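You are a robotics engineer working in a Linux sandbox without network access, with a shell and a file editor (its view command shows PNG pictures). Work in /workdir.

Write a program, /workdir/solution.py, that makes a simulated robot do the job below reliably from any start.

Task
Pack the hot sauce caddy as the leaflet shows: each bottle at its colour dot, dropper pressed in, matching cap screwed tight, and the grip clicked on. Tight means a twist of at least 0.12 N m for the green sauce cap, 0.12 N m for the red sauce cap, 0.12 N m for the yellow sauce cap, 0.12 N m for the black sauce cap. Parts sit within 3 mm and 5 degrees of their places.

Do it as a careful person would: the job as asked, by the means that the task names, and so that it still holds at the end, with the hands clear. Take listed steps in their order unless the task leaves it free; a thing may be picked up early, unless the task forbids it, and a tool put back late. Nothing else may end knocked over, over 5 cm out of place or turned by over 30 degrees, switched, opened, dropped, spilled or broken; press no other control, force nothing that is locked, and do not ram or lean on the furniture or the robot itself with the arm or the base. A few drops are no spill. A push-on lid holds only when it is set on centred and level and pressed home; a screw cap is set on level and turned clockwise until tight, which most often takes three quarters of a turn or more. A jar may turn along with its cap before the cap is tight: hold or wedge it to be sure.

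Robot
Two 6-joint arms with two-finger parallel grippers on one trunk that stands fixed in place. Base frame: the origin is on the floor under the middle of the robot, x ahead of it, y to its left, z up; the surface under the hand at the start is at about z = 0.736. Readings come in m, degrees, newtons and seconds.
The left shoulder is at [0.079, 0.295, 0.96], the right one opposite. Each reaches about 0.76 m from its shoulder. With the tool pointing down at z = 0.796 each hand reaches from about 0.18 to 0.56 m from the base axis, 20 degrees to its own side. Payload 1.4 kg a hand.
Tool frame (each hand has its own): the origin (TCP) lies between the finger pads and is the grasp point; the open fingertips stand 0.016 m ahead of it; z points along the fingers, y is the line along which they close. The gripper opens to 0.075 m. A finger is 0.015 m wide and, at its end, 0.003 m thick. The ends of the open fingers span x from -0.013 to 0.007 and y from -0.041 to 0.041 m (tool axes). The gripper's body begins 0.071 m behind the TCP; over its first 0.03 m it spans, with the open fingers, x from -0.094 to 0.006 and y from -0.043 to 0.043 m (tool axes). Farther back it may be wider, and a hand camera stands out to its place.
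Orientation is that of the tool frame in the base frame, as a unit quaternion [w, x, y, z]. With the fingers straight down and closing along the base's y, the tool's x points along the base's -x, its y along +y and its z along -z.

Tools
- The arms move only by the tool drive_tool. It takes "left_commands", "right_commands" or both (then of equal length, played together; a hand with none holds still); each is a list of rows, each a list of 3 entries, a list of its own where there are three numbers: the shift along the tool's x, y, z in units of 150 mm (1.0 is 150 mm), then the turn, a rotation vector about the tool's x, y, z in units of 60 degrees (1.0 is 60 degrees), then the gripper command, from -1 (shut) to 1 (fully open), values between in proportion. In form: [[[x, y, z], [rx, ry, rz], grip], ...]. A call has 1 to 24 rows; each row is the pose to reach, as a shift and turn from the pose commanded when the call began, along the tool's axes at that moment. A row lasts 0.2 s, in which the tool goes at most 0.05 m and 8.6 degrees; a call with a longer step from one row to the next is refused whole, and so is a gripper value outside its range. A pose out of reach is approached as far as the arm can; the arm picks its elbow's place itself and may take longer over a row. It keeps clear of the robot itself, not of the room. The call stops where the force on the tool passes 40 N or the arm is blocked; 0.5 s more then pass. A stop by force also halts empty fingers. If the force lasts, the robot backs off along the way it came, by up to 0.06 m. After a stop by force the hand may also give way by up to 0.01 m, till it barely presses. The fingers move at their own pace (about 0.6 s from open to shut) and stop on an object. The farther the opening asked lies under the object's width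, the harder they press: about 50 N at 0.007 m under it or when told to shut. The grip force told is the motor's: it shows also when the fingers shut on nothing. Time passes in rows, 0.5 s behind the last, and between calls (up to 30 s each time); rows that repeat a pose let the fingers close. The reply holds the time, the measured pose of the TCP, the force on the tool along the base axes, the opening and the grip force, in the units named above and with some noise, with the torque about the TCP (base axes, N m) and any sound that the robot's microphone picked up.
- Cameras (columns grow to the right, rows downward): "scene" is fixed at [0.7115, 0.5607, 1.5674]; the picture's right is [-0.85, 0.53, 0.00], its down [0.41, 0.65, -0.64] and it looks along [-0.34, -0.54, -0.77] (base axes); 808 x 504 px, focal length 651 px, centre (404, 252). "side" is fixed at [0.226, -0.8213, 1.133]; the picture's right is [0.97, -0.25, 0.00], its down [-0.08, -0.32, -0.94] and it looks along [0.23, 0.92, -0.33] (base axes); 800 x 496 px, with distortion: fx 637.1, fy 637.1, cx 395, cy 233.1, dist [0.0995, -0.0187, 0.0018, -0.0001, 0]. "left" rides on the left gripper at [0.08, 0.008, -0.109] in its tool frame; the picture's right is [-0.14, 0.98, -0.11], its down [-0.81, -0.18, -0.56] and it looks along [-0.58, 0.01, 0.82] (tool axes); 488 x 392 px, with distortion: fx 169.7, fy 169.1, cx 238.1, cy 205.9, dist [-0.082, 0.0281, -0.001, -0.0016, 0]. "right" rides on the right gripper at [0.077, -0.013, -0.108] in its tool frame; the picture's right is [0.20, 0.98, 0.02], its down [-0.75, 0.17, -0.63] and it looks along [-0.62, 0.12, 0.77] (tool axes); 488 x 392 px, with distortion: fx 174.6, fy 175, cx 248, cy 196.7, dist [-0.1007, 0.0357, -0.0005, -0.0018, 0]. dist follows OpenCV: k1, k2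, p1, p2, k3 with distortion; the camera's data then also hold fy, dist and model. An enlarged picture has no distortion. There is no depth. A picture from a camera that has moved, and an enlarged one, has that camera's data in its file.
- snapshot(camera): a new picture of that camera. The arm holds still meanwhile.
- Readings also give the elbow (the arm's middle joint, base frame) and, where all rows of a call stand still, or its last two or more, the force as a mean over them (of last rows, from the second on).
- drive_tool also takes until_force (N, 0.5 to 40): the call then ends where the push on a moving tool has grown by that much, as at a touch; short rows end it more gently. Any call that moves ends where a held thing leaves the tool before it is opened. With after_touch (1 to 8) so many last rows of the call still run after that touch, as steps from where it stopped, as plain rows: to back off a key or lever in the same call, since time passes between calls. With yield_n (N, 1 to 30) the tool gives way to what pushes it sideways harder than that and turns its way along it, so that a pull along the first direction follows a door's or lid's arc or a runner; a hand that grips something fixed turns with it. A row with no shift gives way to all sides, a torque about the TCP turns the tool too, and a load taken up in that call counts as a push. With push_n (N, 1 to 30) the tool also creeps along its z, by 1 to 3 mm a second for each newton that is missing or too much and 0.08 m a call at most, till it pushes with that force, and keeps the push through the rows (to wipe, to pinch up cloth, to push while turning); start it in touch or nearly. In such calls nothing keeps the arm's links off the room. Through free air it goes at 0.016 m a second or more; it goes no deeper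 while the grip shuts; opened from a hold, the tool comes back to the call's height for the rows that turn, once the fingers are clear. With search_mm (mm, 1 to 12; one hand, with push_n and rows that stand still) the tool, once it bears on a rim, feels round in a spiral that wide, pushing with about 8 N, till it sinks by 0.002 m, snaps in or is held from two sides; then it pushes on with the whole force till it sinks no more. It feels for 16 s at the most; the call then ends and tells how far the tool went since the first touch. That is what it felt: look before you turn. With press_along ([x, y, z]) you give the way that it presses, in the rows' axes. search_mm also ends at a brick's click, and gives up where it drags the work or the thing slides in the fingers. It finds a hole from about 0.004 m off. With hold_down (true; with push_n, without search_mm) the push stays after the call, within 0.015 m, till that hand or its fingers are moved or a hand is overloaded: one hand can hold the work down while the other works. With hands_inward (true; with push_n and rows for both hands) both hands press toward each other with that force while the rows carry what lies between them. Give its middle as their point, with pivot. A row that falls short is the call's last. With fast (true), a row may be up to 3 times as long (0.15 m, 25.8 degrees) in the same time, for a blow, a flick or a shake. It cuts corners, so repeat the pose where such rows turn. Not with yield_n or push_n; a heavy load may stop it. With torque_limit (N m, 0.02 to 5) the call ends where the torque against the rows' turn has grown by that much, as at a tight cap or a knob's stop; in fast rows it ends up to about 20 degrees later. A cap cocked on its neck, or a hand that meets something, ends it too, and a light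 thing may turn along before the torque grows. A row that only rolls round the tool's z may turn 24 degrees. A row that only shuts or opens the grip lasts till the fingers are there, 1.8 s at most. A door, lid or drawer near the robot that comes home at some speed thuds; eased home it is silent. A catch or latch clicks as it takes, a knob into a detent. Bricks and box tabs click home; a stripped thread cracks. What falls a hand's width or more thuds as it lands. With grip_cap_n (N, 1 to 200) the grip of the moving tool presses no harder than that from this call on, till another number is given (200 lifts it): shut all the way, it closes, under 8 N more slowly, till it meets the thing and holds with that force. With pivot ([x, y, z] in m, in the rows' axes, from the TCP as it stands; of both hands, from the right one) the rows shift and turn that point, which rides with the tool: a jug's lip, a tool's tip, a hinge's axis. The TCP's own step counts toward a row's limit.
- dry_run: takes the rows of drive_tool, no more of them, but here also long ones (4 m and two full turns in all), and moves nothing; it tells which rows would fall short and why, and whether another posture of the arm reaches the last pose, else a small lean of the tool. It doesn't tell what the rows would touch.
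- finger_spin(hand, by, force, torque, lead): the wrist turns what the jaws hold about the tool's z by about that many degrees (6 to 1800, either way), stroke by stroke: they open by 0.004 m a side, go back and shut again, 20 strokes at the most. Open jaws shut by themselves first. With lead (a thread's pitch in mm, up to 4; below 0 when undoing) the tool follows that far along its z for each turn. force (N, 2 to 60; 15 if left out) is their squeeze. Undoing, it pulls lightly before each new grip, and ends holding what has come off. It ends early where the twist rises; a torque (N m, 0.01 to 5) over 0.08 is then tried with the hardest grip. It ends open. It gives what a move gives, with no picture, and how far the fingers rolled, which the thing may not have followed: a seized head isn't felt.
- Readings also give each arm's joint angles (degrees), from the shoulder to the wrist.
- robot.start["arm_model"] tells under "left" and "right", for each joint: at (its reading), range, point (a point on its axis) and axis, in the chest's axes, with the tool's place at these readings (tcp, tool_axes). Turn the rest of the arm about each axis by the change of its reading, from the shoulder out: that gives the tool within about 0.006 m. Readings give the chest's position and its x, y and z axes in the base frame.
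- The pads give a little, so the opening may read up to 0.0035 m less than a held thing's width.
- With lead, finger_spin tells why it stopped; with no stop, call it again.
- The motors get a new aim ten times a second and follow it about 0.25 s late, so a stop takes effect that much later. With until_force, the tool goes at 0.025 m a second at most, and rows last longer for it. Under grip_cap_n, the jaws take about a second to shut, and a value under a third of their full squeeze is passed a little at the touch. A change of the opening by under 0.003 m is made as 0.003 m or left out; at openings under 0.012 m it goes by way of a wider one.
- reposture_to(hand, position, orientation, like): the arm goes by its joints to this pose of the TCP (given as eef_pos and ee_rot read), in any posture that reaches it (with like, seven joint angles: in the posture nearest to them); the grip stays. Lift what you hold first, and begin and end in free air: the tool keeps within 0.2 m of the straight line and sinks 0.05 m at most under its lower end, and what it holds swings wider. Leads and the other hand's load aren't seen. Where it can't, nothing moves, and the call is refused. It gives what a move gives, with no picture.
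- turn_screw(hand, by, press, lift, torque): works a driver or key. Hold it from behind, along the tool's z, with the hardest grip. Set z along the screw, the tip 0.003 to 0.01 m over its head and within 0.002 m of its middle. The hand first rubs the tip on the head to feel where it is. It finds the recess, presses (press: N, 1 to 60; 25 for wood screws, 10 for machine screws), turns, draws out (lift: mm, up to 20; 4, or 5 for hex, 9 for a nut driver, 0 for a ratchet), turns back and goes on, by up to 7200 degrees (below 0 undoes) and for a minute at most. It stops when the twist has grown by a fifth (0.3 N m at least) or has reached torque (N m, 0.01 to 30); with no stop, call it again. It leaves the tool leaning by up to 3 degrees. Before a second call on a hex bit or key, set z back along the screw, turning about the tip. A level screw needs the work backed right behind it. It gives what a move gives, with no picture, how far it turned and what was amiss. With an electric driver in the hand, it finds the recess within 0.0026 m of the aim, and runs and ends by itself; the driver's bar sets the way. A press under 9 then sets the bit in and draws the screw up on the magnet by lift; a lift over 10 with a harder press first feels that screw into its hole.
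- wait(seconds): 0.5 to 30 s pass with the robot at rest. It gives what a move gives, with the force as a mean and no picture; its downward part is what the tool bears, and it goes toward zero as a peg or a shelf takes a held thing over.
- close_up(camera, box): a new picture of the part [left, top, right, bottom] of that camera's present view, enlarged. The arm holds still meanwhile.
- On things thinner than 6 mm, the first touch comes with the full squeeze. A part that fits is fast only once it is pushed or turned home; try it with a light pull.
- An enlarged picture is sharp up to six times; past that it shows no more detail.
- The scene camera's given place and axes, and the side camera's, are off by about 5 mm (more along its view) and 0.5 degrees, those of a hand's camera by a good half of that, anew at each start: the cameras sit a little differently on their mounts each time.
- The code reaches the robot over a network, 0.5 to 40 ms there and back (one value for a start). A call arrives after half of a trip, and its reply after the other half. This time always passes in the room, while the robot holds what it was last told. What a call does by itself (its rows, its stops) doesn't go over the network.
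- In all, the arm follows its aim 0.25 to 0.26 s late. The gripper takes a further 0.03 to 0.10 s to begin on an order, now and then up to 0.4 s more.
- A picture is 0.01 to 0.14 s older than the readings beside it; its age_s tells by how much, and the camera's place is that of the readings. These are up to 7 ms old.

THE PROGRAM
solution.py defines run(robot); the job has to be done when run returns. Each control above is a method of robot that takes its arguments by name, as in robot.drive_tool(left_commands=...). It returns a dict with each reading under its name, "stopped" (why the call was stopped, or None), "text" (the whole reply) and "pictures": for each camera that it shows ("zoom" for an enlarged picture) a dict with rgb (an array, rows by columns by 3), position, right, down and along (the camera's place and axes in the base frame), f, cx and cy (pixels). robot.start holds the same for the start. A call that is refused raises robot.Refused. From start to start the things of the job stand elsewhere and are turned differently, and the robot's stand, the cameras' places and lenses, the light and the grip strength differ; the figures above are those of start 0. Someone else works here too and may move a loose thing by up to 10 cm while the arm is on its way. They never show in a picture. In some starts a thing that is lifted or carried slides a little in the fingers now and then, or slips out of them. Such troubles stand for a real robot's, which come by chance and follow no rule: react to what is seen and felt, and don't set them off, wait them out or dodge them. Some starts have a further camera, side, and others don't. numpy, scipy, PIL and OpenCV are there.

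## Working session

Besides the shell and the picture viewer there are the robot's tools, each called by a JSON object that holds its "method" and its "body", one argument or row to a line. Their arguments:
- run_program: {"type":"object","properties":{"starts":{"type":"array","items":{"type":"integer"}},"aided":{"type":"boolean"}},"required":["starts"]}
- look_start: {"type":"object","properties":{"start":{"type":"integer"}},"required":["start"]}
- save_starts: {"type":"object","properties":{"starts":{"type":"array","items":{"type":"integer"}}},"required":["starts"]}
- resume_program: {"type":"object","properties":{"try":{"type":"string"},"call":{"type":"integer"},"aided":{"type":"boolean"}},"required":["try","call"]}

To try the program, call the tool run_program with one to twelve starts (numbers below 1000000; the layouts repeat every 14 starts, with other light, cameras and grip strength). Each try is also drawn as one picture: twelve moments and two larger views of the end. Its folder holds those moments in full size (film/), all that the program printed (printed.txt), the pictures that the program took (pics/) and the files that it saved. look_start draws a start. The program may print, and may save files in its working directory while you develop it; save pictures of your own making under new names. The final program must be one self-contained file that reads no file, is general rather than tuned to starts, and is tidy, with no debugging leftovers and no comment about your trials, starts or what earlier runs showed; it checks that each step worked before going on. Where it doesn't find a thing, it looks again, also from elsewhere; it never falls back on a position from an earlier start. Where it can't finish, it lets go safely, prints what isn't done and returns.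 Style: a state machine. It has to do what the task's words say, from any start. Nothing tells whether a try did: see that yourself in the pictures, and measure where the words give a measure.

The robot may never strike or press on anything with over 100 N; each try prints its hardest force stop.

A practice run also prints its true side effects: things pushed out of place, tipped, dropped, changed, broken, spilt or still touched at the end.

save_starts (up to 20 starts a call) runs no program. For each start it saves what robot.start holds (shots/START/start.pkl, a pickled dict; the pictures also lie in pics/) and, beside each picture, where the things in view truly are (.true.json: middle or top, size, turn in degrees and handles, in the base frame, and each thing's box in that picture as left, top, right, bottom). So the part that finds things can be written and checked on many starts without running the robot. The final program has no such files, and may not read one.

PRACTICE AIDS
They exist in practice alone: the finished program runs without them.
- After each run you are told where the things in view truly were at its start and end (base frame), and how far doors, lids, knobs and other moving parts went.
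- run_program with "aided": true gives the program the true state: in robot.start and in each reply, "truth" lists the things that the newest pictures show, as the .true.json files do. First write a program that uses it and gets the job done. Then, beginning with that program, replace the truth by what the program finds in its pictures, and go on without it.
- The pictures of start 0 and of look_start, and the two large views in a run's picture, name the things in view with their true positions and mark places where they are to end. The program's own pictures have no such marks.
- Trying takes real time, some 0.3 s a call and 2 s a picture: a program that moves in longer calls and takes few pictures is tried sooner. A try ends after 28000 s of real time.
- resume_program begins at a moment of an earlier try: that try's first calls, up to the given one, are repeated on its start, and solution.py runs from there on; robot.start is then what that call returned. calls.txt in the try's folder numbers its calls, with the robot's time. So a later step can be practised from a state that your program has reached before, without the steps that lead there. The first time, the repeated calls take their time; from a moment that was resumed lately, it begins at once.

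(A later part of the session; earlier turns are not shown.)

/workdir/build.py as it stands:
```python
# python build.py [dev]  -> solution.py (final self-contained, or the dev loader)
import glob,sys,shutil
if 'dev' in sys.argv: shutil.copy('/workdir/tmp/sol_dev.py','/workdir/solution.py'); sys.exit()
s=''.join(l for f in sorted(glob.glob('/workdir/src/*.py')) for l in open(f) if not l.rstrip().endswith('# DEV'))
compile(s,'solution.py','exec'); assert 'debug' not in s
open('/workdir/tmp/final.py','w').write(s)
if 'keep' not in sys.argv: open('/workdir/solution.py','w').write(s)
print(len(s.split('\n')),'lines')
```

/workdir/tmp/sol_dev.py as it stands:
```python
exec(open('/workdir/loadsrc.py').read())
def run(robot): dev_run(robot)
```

{"method": "run_program", "body": {
  "starts": [304,81,83,86],
  "aided": true
}}

```text
start 304: the program ran to its end; ended at 424 s after 623 calls; force stops 0; side effects: none; picture: runs/064_start304/film.png
truly, at the start (base frame, m): sauce caddy middle [0.512, 0.14, 0.774], turned 168.0 degrees; low divider middle [0.564, -0.069, 0.78], turned 110.0 degrees; tall divider middle [0.63, -0.045, 0.844], turned 110.0 degrees; green sauce bottle middle [0.568, 0.345, 0.826], turned 142.0 degrees; red sauce bottle middle [0.567, 0.424, 0.826], turned 114.0 degrees; yellow sauce bottle middle [0.456, 0.439, 0.826], turned -75.0 degrees; black sauce bottle middle [0.472, 0.321, 0.826], turned -104.0 degrees; caddy grip middle [0.481, -0.112, 0.769], turned -57.0 degrees; dropper insert middle [0.435, -0.059, 0.766], turned -170.0 degrees; green sauce cap middle [0.341, 0.333, 0.772], turned 126.0 degrees; dropper insert middle [0.532, -0.082, 0.765], turned 69.0 degrees; red sauce cap middle [0.36, 0.553,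 0.762], turned 36.0 degrees; dropper insert middle [0.387, -0.023, 0.765], turned -25.0 degrees; yellow sauce cap middle [0.362, 0.297, 0.772], turned 19.0 degrees; dropper insert middle [0.67, -0.069, 0.765], turned 113.0 degrees; black sauce cap middle [0.393, 0.407, 0.772], turned 157.0 degrees
truly, at the end (base frame, m): sauce caddy middle [0.41, 0.121, 0.774], turned -180.0 degrees; low divider middle [0.409, 0.121, 0.777], turned 90.0 degrees; tall divider middle [0.41, 0.121, 0.841], turned -180.0 degrees; green sauce bottle middle [0.568, 0.345, 0.826], turned 142.0 degrees; red sauce bottle middle [0.567, 0.424, 0.826], turned 114.0 degrees; yellow sauce bottle middle [0.456, 0.439, 0.826], turned -75.0 degrees; black sauce bottle middle [0.472, 0.321, 0.826], turned -104.0 degrees; caddy grip middle [0.481, -0.112, 0.769], turned -57.0 degrees; dropper insert middle [0.435, -0.059, 0.766], turned -170.0 degrees; green sauce cap middle [0.341, 0.333, 0.772], turned 126.0 degrees; dropper insert middle [0.532, -0.082, 0.765], turned 69.0 degrees; red sauce cap middle [0.36, 0.553, 0.762], turned 36.0 degrees; dropper insert middle [0.387, -0.023, 0.765], turned -25.0 degrees; yellow sauce cap middle [0.362, 0.297, 0.772], turned 19.0 degrees; dropper insert middle [0.67, -0.069, 0.765], turned 113.0 degrees; black sauce cap middle [0.393, 0.407, 0.772], turned 157.0 degrees
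CADDY: pretended snag
CADDY: the left arm was stopped: stopped in row 10 (left hand): the held thing left the tool; the commanded pose is now the measured one
Not done: green bottle, red bottle, yellow bottle, black bottle, grip, green cap, red cap, yellow cap, black cap, dropper, dropper, dropper, dropper

start 81: the program ran to its end; ended at 290 s after 386 calls; force stops 0; side effects: none; picture: runs/064_start81/film.png
truly, at the start (base frame, m): sauce caddy middle [0.452, 0.043, 0.771], turned -5.0 degrees; low divider middle [0.486, -0.156, 0.776], turned 101.0 degrees; tall divider middle [0.534, -0.161, 0.841], turned 109.0 degrees; green sauce bottle middle [0.497, 0.26, 0.822], turned -138.0 degrees; red sauce bottle middle [0.442, 0.228, 0.822], turned 7.0 degrees; yellow sauce bottle middle [0.509, 0.339, 0.822], turned -63.0 degrees; black sauce bottle middle [0.434, 0.295, 0.822], turned -7.0 degrees; caddy grip middle [0.413, -0.134, 0.766], turned -19.0 degrees; dropper insert middle [0.45, -0.249, 0.762], turned 20.0 degrees; green sauce cap middle [0.39, 0.243, 0.769], turned -74.0 degrees; dropper insert middle [0.597, -0.189, 0.762], turned -102.0 degrees; red sauce cap middle [0.391, 0.4, 0.759], turned 129.0 degrees; dropper insert middle [0.32, -0.209, 0.754], turned -29.0 degrees; yellow sauce cap middle [0.312, 0.3, 0.769], turned 114.0 degrees; dropper insert middle [0.513, -0.313, 0.752], turned 151.0 degrees; black sauce cap middle [0.306, 0.201, 0.769], turned -81.0 degrees
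truly, at the end (base frame, m): sauce caddy middle [0.38, 0.064, 0.771], turned 0.0 degrees; low divider middle [0.38, 0.064, 0.773], turned 90.0 degrees; tall divider middle [0.38, 0.064, 0.838], turned 180.0 degrees; green sauce bottle middle [0.497, 0.26, 0.822], turned -138.0 degrees; red sauce bottle middle [0.442, 0.228, 0.822], turned 7.0 degrees; yellow sauce bottle middle [0.509, 0.339, 0.822], turned -63.0 degrees; black sauce bottle middle [0.434, 0.295, 0.822], turned -7.0 degrees; caddy grip middle [0.413, -0.134, 0.766], turned -19.0 degrees; dropper insert middle [0.45, -0.249, 0.762], turned 20.0 degrees; green sauce cap middle [0.39, 0.243, 0.769], turned -74.0 degrees; dropper insert middle [0.597, -0.189, 0.762], turned -102.0 degrees; red sauce cap middle [0.391, 0.4, 0.759], turned 129.0 degrees; dropper insert middle [0.32, -0.209, 0.754], turned -29.0 degrees; yellow sauce cap middle [0.312, 0.3, 0.769], turned 114.0 degrees; dropper insert middle [0.513, -0.313, 0.752], turned 151.0 degrees; black sauce cap middle [0.306, 0.201, 0.769], turned -81.0 degrees
CADDY: pretended snag
DIVIDERS: the low divider can't be set down as it is held
Not done: green bottle, red bottle, yellow bottle, black bottle, grip, green cap, red cap, yellow cap, black cap, dropper, dropper, dropper, dropper

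start 83: the program ran to its end; ended at 258 s after 372 calls; force stops 0; side effects: none; picture: runs/064_start83/film.png
truly, at the start (base frame, m): sauce caddy middle [0.535, 0.033, 0.769], turned 113.0 degrees; low divider middle [0.494, -0.229, 0.775], turned 70.0 degrees; tall divider middle [0.558, -0.252, 0.837], turned 70.0 degrees; green sauce bottle middle [0.595, 0.328, 0.82], turned 117.0 degrees; red sauce bottle middle [0.607, 0.263, 0.82], turned -64.0 degrees; yellow sauce bottle middle [0.478, 0.288, 0.82], turned -119.0 degrees; black sauce bottle middle [0.538, 0.194, 0.82], turned 159.0 degrees; caddy grip middle [0.433, -0.187, 0.764], turned 54.0 degrees; dropper insert middle [0.424, -0.287, 0.761], turned 137.0 degrees; green sauce cap middle [0.425, 0.259, 0.767], turned -170.0 degrees; dropper insert middle [0.308, -0.319, 0.751], turned 35.0 degrees; red sauce cap middle [0.42, 0.446, 0.757], turned 170.0 degrees; dropper insert middle [0.355, -0.164, 0.761], turned 178.0 degrees; yellow sauce cap middle [0.336, 0.172, 0.757], turned -128.0 degrees; dropper insert middle [0.574, -0.304, 0.761], turned 158.0 degrees; black sauce cap middle [0.331, 0.265, 0.756], turned -76.0 degrees
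truly, at the end (base frame, m): sauce caddy middle [0.358, 0.016, 0.769], turned 0.0 degrees; low divider middle [0.357, 0.016, 0.772], turned 90.0 degrees; tall divider middle [0.357, 0.016, 0.835], turned 0.0 degrees; green sauce bottle middle [0.595, 0.328, 0.82], turned 117.0 degrees; red sauce bottle middle [0.607, 0.263, 0.82], turned -64.0 degrees; yellow sauce bottle middle [0.478, 0.288, 0.82], turned -119.0 degrees; black sauce bottle middle [0.538, 0.194, 0.82], turned 159.0 degrees; caddy grip middle [0.432, -0.187, 0.764], turned 54.0 degrees; dropper insert middle [0.423, -0.287, 0.761], turned 137.0 degrees; green sauce cap middle [0.425, 0.259, 0.767], turned -170.0 degrees; dropper insert middle [0.308, -0.319, 0.751], turned 35.0 degrees; red sauce cap middle [0.42, 0.446, 0.757], turned 170.0 degrees; dropper insert middle [0.355, -0.164, 0.761], turned 178.0 degrees; yellow sauce cap middle [0.336, 0.172, 0.757], turned -128.0 degrees; dropper insert middle [0.573, -0.304, 0.761], turned 158.0 degrees; black sauce cap middle [0.331, 0.265, 0.756], turned -76.0 degrees
CADDY: pretended snag
Not done: green bottle, red bottle, yellow bottle, black bottle, grip, green cap, red cap, yellow cap, black cap, dropper, dropper, dropper, dropper

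start 86: the program ran to its end; ended at 246 s after 389 calls; force stops 0; side effects: none; picture: runs/064_start86/film.png
truly, at the start (base frame, m): sauce caddy middle [0.496, -0.066, 0.773], turned 147.0 degrees; low divider middle [0.451, -0.268, 0.778], turned 75.0 degrees; tall divider middle [0.515, -0.285, 0.84], turned 75.0 degrees; green sauce bottle middle [0.438, 0.241, 0.823], turned -80.0 degrees; red sauce bottle middle [0.42, 0.134, 0.823], turned 87.0 degrees; yellow sauce bottle middle [0.518, 0.117, 0.823], turned -79.0 degrees; black sauce bottle middle [0.563, 0.201, 0.823], turned 11.0 degrees; caddy grip middle [0.397, -0.223, 0.768], turned -176.0 degrees; dropper insert middle [0.437, -0.398, 0.755], turned -42.0 degrees; green sauce cap middle [0.325, 0.191, 0.772], turned 156.0 degrees; dropper insert middle [0.37, -0.394, 0.755], turned 101.0 degrees; red sauce cap middle [0.366, 0.313, 0.772], turned 152.0 degrees; dropper insert middle [0.544, -0.273, 0.765], turned -88.0 degrees; yellow sauce cap middle [0.381, 0.169, 0.772], turned -10.0 degrees; dropper insert middle [0.334, -0.308, 0.765], turned 90.0 degrees; black sauce cap middle [0.353, 0.261, 0.772], turned 42.0 degrees
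truly, at the end (base frame, m): sauce caddy middle [0.398, -0.05, 0.773], turned 180.0 degrees; low divider middle [0.397, -0.05, 0.775], turned 90.0 degrees; tall divider middle [0.397, -0.05, 0.837], turned 0.0 degrees; green sauce bottle middle [0.438, 0.241, 0.823], turned -80.0 degrees; red sauce bottle middle [0.42, 0.134, 0.823], turned 87.0 degrees; yellow sauce bottle middle [0.518, 0.117, 0.823], turned -79.0 degrees; black sauce bottle middle [0.563, 0.201, 0.823], turned 11.0 degrees; caddy grip middle [0.376, -0.276, 0.768], turned -175.0 degrees; dropper insert middle [0.437, -0.398, 0.755], turned -42.0 degrees; green sauce cap middle [0.325, 0.191, 0.772], turned 156.0 degrees; dropper insert middle [0.37, -0.394, 0.755], turned 101.0 degrees; red sauce cap middle [0.366, 0.313, 0.772], turned 152.0 degrees; dropper insert middle [0.544, -0.273, 0.765], turned -88.0 degrees; yellow sauce cap middle [0.381, 0.169, 0.772], turned -10.0 degrees; dropper insert middle [0.334, -0.308, 0.765], turned 90.0 degrees; black sauce cap middle [0.353, 0.261, 0.772], turned 42.0 degrees
CADDY: pretended snag
Not done: green bottle, red bottle, yellow bottle, black bottle, grip, green cap, red cap, yellow cap, black cap, dropper, dropper, dropper, dropper
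```

```bash
cd /workdir && python build.py && cp solution.py tmp/final_063.py && for r in runs/062_*; do echo $r; grep "berth\|TROUBLE\|put down\|racks\|parts board\|judge" $r/log.txt | sed 's/  */ /g' | cut -c1-150; done
```

```text
2600 lines
runs/062_*grep: runs/062_*/log.txt: No such file or directory
```

```bash
cd /workdir && python build.py && cp solution.py tmp/final_065.py && grep -c "DEV\|debug\|open(" solution.py; python -c "import solution; print('imports')"; awk 'length>125' solution.py | wc -l; for r in runs/064_*; do echo $r; grep "berth\|TROUBLE\|racks\|judge" $r/log.txt | sed 's/  */ /g' | cut -c1-110; done
```

```text
2600 lines
0
imports
0
runs/064_start304
[90] racks [16.9 16.6 16.6 16.6 16.5 16.5 16.5 16.4 16.3 13.8 12.0 11.6 10.9 10.8 10.7 10.4 10.4 10.3 10.3 9.9
[201] berth 3.8 [390.0 90.0 0.0] 0.0
[219] TROUBLE CADDY pretended snag
[310] berth 5.9 [410.0 120.0 0.0] 0.0
[326] TROUBLE CADDY the left arm was stopped: stopped in row 10 (left hand): the held thing left the tool; the
[428] berth 5.9 [410.0 120.0 0.0] 0.0
[520] judge low divider True [ 0.4 0.3 -0.1] t[0.0 0.1] y0.0
[623] judge tall divider True [-0.2 -0.2 -0.3] t[0.0 0.0] y-0.0
runs/064_start81
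[90] racks [18.2 18.2 17.9 17.7 17.6 13.6 12.7 12.4 12.1 12.1 11.4 11.2 10.7 10.6 10.4 10.0 9.9 9.6 9.6 9.5 9.
[105] berth 2.4 [390.0 30.0 0.0] 0.0
[123] TROUBLE CADDY pretended snag
[220] berth 4.3 [380.0 65.0 0.0] 0.0
[271] TROUBLE DIVIDERS the low divider can't be set down as it is held
[321] judge low divider True [-0.3 0.0 -0.1] t[-0.0 0.2] y0.0
[386] judge tall divider True [ 0.0 0.4 -0.2] t[ 0.0 -0.1] y0.0
runs/064_start83
[86] racks [23.2 23.0 22.8 22.6 22.5 22.4 22.4 22.3 22.2 21.9 19.7 19.4 14.1 14.0 14.0 13.9 13.9 13.9 13.9 13.
[101] berth 2.4 [390.0 15.0 0.0] 0.0
[124] TROUBLE CADDY pretended snag
[218] berth 4.4 [360.0 15.0 0.0] 0.0
[310] judge low divider True [-0.6 -0.3 -0.2] t[0.1 0.0] y0.0
[372] judge tall divider True [ 0.3 -0.1 -0.4] t[ 0.0 -0.2] y0.3
runs/064_start86
[88] racks [23.5 23.3 23.3 23.2 23.1 23.0 23.0 22.9 22.7 22.5 22.5 22.0 12.2 11.7 11.4 11.4 11.3 10.7 10.6 10.
[99] berth 2.3 [390.0 -10.0 0.0] 0.0
[117] TROUBLE CADDY pretended snag
[217] berth 3.4 [400.0 -50.0 0.0] 0.0
[307] judge low divider True [-0.2 0.3 -0.1] t[-0.0 0.0] y0.0
[389] judge tall divider True [-0.1 0.1 -0.3] t[-0.0 0.1] y0.2
```

{"method": "run_program", "body": {
  "starts": [402,403,404,405,406,407]
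}}

```text
start 402: the program ran to its end; ended at 2934 s after 3283 calls; force stops 0; side effects: none; picture: runs/065_start402/film.png
truly, at the start (base frame, m): sauce caddy middle [0.512, 0.14, 0.774], turned 168.0 degrees; low divider middle [0.564, -0.069, 0.78], turned 110.0 degrees; tall divider middle [0.63, -0.045, 0.844], turned 110.0 degrees; green sauce bottle middle [0.568, 0.345, 0.826], turned 142.0 degrees; red sauce bottle middle [0.567, 0.424, 0.826], turned 114.0 degrees; yellow sauce bottle middle [0.456, 0.439, 0.826], turned -75.0 degrees; black sauce bottle middle [0.472, 0.321, 0.826], turned -104.0 degrees; caddy grip middle [0.481, -0.112, 0.769], turned -57.0 degrees; dropper insert middle [0.435, -0.059, 0.766], turned -170.0 degrees; green sauce cap middle [0.341, 0.333, 0.772], turned 126.0 degrees; dropper insert middle [0.532, -0.082, 0.765], turned 69.0 degrees; red sauce cap middle [0.36, 0.553, 0.762], turned 36.0 degrees; dropper insert middle [0.387, -0.023, 0.765], turned -25.0 degrees; yellow sauce cap middle [0.362, 0.297, 0.772], turned 19.0 degrees; dropper insert middle [0.67, -0.069, 0.765], turned 113.0 degrees; black sauce cap middle [0.393, 0.407, 0.772], turned 157.0 degrees
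truly, at the end (base frame, m): sauce caddy middle [0.391, 0.093, 0.774], turned 180.0 degrees; low divider middle [0.391, 0.093, 0.777], turned 90.0 degrees; tall divider middle [0.391, 0.093, 0.841], turned -180.0 degrees; green sauce bottle middle [0.422, 0.118, 0.822], turned -122.0 degrees; red sauce bottle middle [0.361, 0.12, 0.822], turned 48.0 degrees; yellow sauce bottle middle [0.422, 0.065, 0.822], turned -160.0 degrees; black sauce bottle middle [0.361, 0.065, 0.822], turned 154.0 degrees; caddy grip middle [0.391, 0.093, 0.929], turned 0.0 degrees; dropper insert middle [0.422, 0.065, 0.894], turned -15.0 degrees; green sauce cap middle [0.422, 0.118, 0.892], turned 90.0 degrees; dropper insert middle [0.361, 0.12, 0.894], turned 125.0 degrees; red sauce cap middle [0.361, 0.12, 0.892], turned 168.0 degrees; dropper insert middle [0.422, 0.118, 0.894], turned -26.0 degrees; yellow sauce cap middle [0.422, 0.065, 0.892], turned -164.0 degrees; dropper insert middle [0.361, 0.065, 0.894], turned 139.0 degrees; black sauce cap middle [0.361, 0.065, 0.892], turned -77.0 degrees
CADDY: the left arm was stopped: stopped in row 7 (left hand): the held thing left the tool; the commanded pose is now the measured one
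DIVIDERS: the right arm was stopped: stopped in row 6 (right hand): the held thing left the tool; the commanded pose is now the measured one
BOTTLES: the left arm was stopped: stopped in row 6 (left hand): the held thing left the tool; the commanded pose is now the measured one
DROPPERS: something holds the right hand back
GRIP: no hand can move the grip as it seems to lie
The caddy is packed.

start 403: the program ran to its end; ended at 2133 s after 2137 calls; force stops 0; side effects: none; picture: runs/065_start403/film.png
truly, at the start (base frame, m): sauce caddy middle [0.452, 0.043, 0.771], turned -5.0 degrees; low divider middle [0.486, -0.156, 0.776], turned 101.0 degrees; tall divider middle [0.534, -0.161, 0.841], turned 109.0 degrees; green sauce bottle middle [0.497, 0.26, 0.822], turned -138.0 degrees; red sauce bottle middle [0.442, 0.228, 0.822], turned 7.0 degrees; yellow sauce bottle middle [0.509, 0.339, 0.822], turned -63.0 degrees; black sauce bottle middle [0.434, 0.295, 0.822], turned -7.0 degrees; caddy grip middle [0.413, -0.134, 0.766], turned -19.0 degrees; dropper insert middle [0.45, -0.249, 0.762], turned 20.0 degrees; green sauce cap middle [0.39, 0.243, 0.769], turned -74.0 degrees; dropper insert middle [0.597, -0.189, 0.762], turned -102.0 degrees; red sauce cap middle [0.391, 0.4, 0.759], turned 129.0 degrees; dropper insert middle [0.32, -0.209, 0.754], turned -29.0 degrees; yellow sauce cap middle [0.312, 0.3, 0.769], turned 114.0 degrees; dropper insert middle [0.513, -0.313, 0.752], turned 151.0 degrees; black sauce cap middle [0.306, 0.201, 0.769], turned -81.0 degrees
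truly, at the end (base frame, m): sauce caddy middle [0.39, 0.028, 0.771], turned 0.0 degrees; low divider middle [0.389, 0.028, 0.773], turned 90.0 degrees; tall divider middle [0.389, 0.028, 0.838], turned -180.0 degrees; green sauce bottle middle [0.359, 0.002, 0.819], turned 125.0 degrees; red sauce bottle middle [0.421, 0.001, 0.819], turned -16.0 degrees; yellow sauce bottle middle [0.358, 0.056, 0.819], turned -144.0 degrees; black sauce bottle middle [0.419, 0.055, 0.819], turned 30.0 degrees; caddy grip middle [0.389, 0.028, 0.925], turned 0.0 degrees; dropper insert middle [0.421, 0.001, 0.89], turned 36.0 degrees; green sauce cap middle [0.359, 0.002, 0.888], turned 108.0 degrees; dropper insert middle [0.358, 0.056, 0.89], turned -95.0 degrees; red sauce cap middle [0.421, 0.001, 0.888], turned -98.0 degrees; dropper insert middle [0.419, 0.055, 0.89], turned -88.0 degrees; yellow sauce cap middle [0.358, 0.056, 0.888], turned -2.0 degrees; dropper insert middle [0.359, 0.002, 0.89], turned 142.0 degrees; black sauce cap middle [0.419, 0.055, 0.888], turned -102.0 degrees
The caddy is packed.

start 404: the program ran to its end; ended at 2111 s after 2279 calls; force stops 0; side effects: none; picture: runs/065_start404/film.png
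truly, at the start (base frame, m): sauce caddy middle [0.424, -0.056, 0.756], turned -91.0 degrees; low divider middle [0.461, -0.317, 0.761], turned 73.0 degrees; tall divider middle [0.538, -0.343, 0.821], turned 75.0 degrees; green sauce bottle middle [0.658, 0.145, 0.748], turned 88.0 degrees; red sauce bottle middle [0.439, 0.137, 0.804], turned 7.0 degrees; yellow sauce bottle middle [0.438, 0.208, 0.804], turned 3.0 degrees; black sauce bottle middle [0.512, 0.195, 0.804], turned 24.0 degrees; caddy grip middle [0.401, -0.29, 0.751], turned 89.0 degrees; dropper insert middle [0.372, -0.358, 0.748], turned 99.0 degrees; green sauce cap middle [0.347, 0.205, 0.754], turned -158.0 degrees; dropper insert middle [0.495, -0.412, 0.748], turned -5.0 degrees; red sauce cap middle [0.436, 0.316, 0.744], turned 53.0 degrees; dropper insert middle [0.543, -0.248, 0.748], turned -24.0 degrees; yellow sauce cap middle [0.318, 0.071, 0.754], turned -148.0 degrees; dropper insert middle [0.331, -0.415, 0.739], turned -90.0 degrees; black sauce cap middle [0.351, 0.146, 0.754], turned 10.0 degrees
truly, at the end (base frame, m): sauce caddy middle [0.389, -0.029, 0.756], turned 0.0 degrees; low divider middle [0.389, -0.029, 0.758], turned 90.0 degrees; tall divider middle [0.389, -0.029, 0.818], turned 0.0 degrees; green sauce bottle middle [0.359, -0.055, 0.801], turned -38.0 degrees; red sauce bottle middle [0.417, -0.054, 0.801], turned 67.0 degrees; yellow sauce bottle middle [0.36, -0.003, 0.801], turned -48.0 degrees; black sauce bottle middle [0.417, -0.002, 0.801], turned -73.0 degrees; caddy grip middle [0.389, -0.029, 0.9], turned 0.0 degrees; dropper insert middle [0.36, -0.003, 0.867], turned -169.0 degrees; green sauce cap middle [0.359, -0.055, 0.865], turned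 -130.0 degrees; dropper insert middle [0.417, -0.054, 0.867], turned 8.0 degrees; red sauce cap middle [0.417, -0.054, 0.865], turned 72.0 degrees; dropper insert middle [0.417, -0.002, 0.867], turned 24.0 degrees; yellow sauce cap middle [0.36, -0.003, 0.865], turned -29.0 degrees; dropper insert middle [0.359, -0.055, 0.867], turned -54.0 degrees; black sauce cap middle [0.417, -0.002, 0.865], turned 99.0 degrees
The caddy is packed.

start 405: the program ran to its end; ended at 2149 s after 2293 calls; force stops 0; side effects: none; picture: runs/065_start405/film.png
truly, at the start (base frame, m): sauce caddy middle [0.535, 0.033, 0.769], turned 113.0 degrees; low divider middle [0.494, -0.229, 0.775], turned 70.0 degrees; tall divider middle [0.558, -0.252, 0.837], turned 70.0 degrees; green sauce bottle middle [0.595, 0.328, 0.82], turned 117.0 degrees; red sauce bottle middle [0.607, 0.263, 0.82], turned -64.0 degrees; yellow sauce bottle middle [0.478, 0.288, 0.82], turned -119.0 degrees; black sauce bottle middle [0.538, 0.194, 0.82], turned 159.0 degrees; caddy grip middle [0.433, -0.187, 0.764], turned 54.0 degrees; dropper insert middle [0.424, -0.287, 0.761], turned 137.0 degrees; green sauce cap middle [0.426, 0.259, 0.767], turned -170.0 degrees; dropper insert middle [0.308, -0.319, 0.751], turned 35.0 degrees; red sauce cap middle [0.42, 0.446, 0.757], turned 170.0 degrees; dropper insert middle [0.355, -0.164, 0.761], turned 178.0 degrees; yellow sauce cap middle [0.336, 0.172, 0.757], turned -128.0 degrees; dropper insert middle [0.573, -0.305, 0.761], turned 158.0 degrees; black sauce cap middle [0.331, 0.264, 0.756], turned -76.0 degrees
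truly, at the end (base frame, m): sauce caddy middle [0.386, 0.013, 0.769], turned 0.0 degrees; low divider middle [0.386, 0.013, 0.772], turned 90.0 degrees; tall divider middle [0.386, 0.014, 0.835], turned 0.0 degrees; green sauce bottle middle [0.357, -0.014, 0.816], turned 143.0 degrees; red sauce bottle middle [0.415, -0.014, 0.816], turned -72.0 degrees; yellow sauce bottle middle [0.357, 0.039, 0.816], turned 173.0 degrees; black sauce bottle middle [0.415, 0.039, 0.816], turned 65.0 degrees; caddy grip middle [0.433, -0.187, 0.764], turned 54.0 degrees; dropper insert middle [0.357, 0.039, 0.886], turned -170.0 degrees; green sauce cap middle [0.357, -0.014, 0.883], turned -153.0 degrees; dropper insert middle [0.415, -0.014, 0.886], turned 59.0 degrees; red sauce cap middle [0.946, 0.184, 0.756], turned -175.0 degrees; dropper insert middle [0.357, -0.014, 0.886], turned 159.0 degrees; yellow sauce cap middle [0.357, 0.039, 0.883], turned -73.0 degrees; dropper insert middle [0.415, 0.039, 0.886], turned -144.0 degrees; black sauce cap middle [0.415, 0.039, 0.883], turned -7.0 degrees
CAPS: the left arm was stopped: stopped in row 15 (left hand): the held thing left the tool; the commanded pose is now the measured one
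CAPS: the red cap isn't in sight
CAPS: the red cap isn't in sight
CAPS: the red cap isn't in sight
CAPS: the red cap isn't in sight
CAPS: the red cap isn't in sight
CAPS: the red cap isn't in sight
CAPS: the red cap isn't in sight
CAPS: the red cap isn't in sight
CAPS: the red cap isn't in sight
CAPS: the red cap has been tried too often
Not done: grip, red cap

start 406: the program ran to its end; ended at 1950 s after 2303 calls; force stops 0; side effects: none; picture: runs/065_start406/film.png
truly, at the start (base frame, m): sauce caddy middle [0.558, 0.03, 0.762], turned -17.0 degrees; low divider middle [0.569, -0.2, 0.767], turned 104.0 degrees; tall divider middle [0.617, -0.18, 0.829], turned 103.0 degrees; green sauce bottle middle [0.445, 0.283, 0.811], turned 23.0 degrees; red sauce bottle middle [0.43, 0.204, 0.811], turned 142.0 degrees; yellow sauce bottle middle [0.557, 0.163, 0.811], turned -61.0 degrees; black sauce bottle middle [0.575, 0.261, 0.811], turned 97.0 degrees; caddy grip middle [0.489, -0.159, 0.756], turned -138.0 degrees; dropper insert middle [0.422, -0.325, 0.744], turned -19.0 degrees; green sauce cap middle [0.352, 0.278, 0.76], turned -94.0 degrees; dropper insert middle [0.383, -0.286, 0.744], turned -66.0 degrees; red sauce cap middle [0.381, 0.375, 0.75], turned -63.0 degrees; dropper insert middle [0.552, -0.295, 0.753], turned -171.0 degrees; yellow sauce cap middle [0.368, 0.182, 0.76], turned -41.0 degrees; dropper insert middle [0.599, -0.323, 0.744], turned 120.0 degrees; black sauce cap middle [0.338, 0.138, 0.76], turned -128.0 degrees
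truly, at the end (base frame, m): sauce caddy middle [0.388, -0.001, 0.762], turned 0.0 degrees; low divider middle [0.388, -0.001, 0.764], turned -90.0 degrees; tall divider middle [0.388, -0.001, 0.826], turned -180.0 degrees; green sauce bottle middle [0.36, -0.028, 0.808], turned -80.0 degrees; red sauce bottle middle [0.416, -0.026, 0.808], turned 106.0 degrees; yellow sauce bottle middle [0.358, 0.025, 0.808], turned -114.0 degrees; black sauce bottle middle [0.417, 0.027, 0.808], turned -3.0 degrees; caddy grip middle [0.388, -0.001, 0.909], turned -180.0 degrees; dropper insert middle [0.416, -0.026, 0.876], turned -8.0 degrees; green sauce cap middle [0.36, -0.028, 0.874], turned -108.0 degrees; dropper insert middle [0.36, -0.028, 0.876], turned -59.0 degrees; red sauce cap middle [0.416, -0.026, 0.874], turned -38.0 degrees; dropper insert middle [0.358, 0.025, 0.876], turned -103.0 degrees; yellow sauce cap middle [0.358, 0.025, 0.874], turned 0.0 degrees; dropper insert middle [0.417, 0.027, 0.876], turned 164.0 degrees; black sauce cap middle [0.417, 0.027, 0.874], turned -36.0 degrees
GRIP: the grip isn't where it was
The caddy is packed.

start 407: the program ran to its end; ended at 1930 s after 2164 calls; force stops 0; side effects: none; picture: runs/065_start407/film.png
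truly, at the start (base frame, m): sauce caddy middle [0.594, -0.051, 0.766], turned -94.0 degrees; low divider middle [0.541, -0.249, 0.772], turned 77.0 degrees; tall divider middle [0.582, -0.276, 0.833], turned 76.0 degrees; green sauce bottle middle [0.49, 0.128, 0.815], turned 137.0 degrees; red sauce bottle middle [0.619, 0.187, 0.815], turned 132.0 degrees; yellow sauce bottle middle [0.468, 0.243, 0.815], turned -8.0 degrees; black sauce bottle middle [0.568, 0.28, 0.815], turned -179.0 degrees; caddy grip middle [0.475, -0.194, 0.761], turned 161.0 degrees; dropper insert middle [0.474, -0.31, 0.758], turned -35.0 degrees; green sauce cap middle [0.374, 0.137, 0.765], turned -177.0 degrees; dropper insert middle [0.608, -0.377, 0.75], turned -142.0 degrees; red sauce cap middle [0.37, 0.292, 0.765], turned -127.0 degrees; dropper insert middle [0.509, -0.399, 0.749], turned -166.0 degrees; yellow sauce cap middle [0.413, 0.105, 0.765], turned -81.0 degrees; dropper insert middle [0.38, -0.297, 0.758], turned 72.0 degrees; black sauce cap middle [0.433, 0.195, 0.765], turned 97.0 degrees
truly, at the end (base frame, m): sauce caddy middle [0.389, -0.025, 0.766], turned 1.0 degrees; low divider middle [0.388, -0.025, 0.769], turned 91.0 degrees; tall divider middle [0.389, -0.024, 0.83], turned -179.0 degrees; green sauce bottle middle [0.359, -0.05, 0.812], turned 57.0 degrees; red sauce bottle middle [0.417, -0.05, 0.812], turned 170.0 degrees; yellow sauce bottle middle [0.358, 0.001, 0.812], turned -75.0 degrees; black sauce bottle middle [0.416, 0.002, 0.812], turned 86.0 degrees; caddy grip middle [0.389, -0.023, 0.913], turned -179.0 degrees; dropper insert middle [0.358, 0.001, 0.88], turned 89.0 degrees; green sauce cap middle [0.359, -0.05, 0.877],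 turned 165.0 degrees; dropper insert middle [0.416, 0.002, 0.88], turned -79.0 degrees; red sauce cap middle [0.417, -0.05, 0.877], turned -136.0 degrees; dropper insert middle [0.359, -0.05, 0.88], turned -167.0 degrees; yellow sauce cap middle [0.358, 0.001, 0.877], turned -68.0 degrees; dropper insert middle [0.417, -0.05, 0.88], turned 46.0 degrees; black sauce cap middle [0.416, 0.002, 0.877], turned -133.0 degrees
DROPPERS: the dropper isn't where it was
The caddy is packed.
```

```bash
cd /workdir; cmp solution.py tmp/final_065.py && echo same; wc -l solution.py; ls runs | tail -12
```

```text
same
2599 solution.py
061_start304
061_start305
064_start304
064_start81
064_start83
064_start86
065_start402
065_start403
065_start404
065_start405
065_start406
065_start407
```

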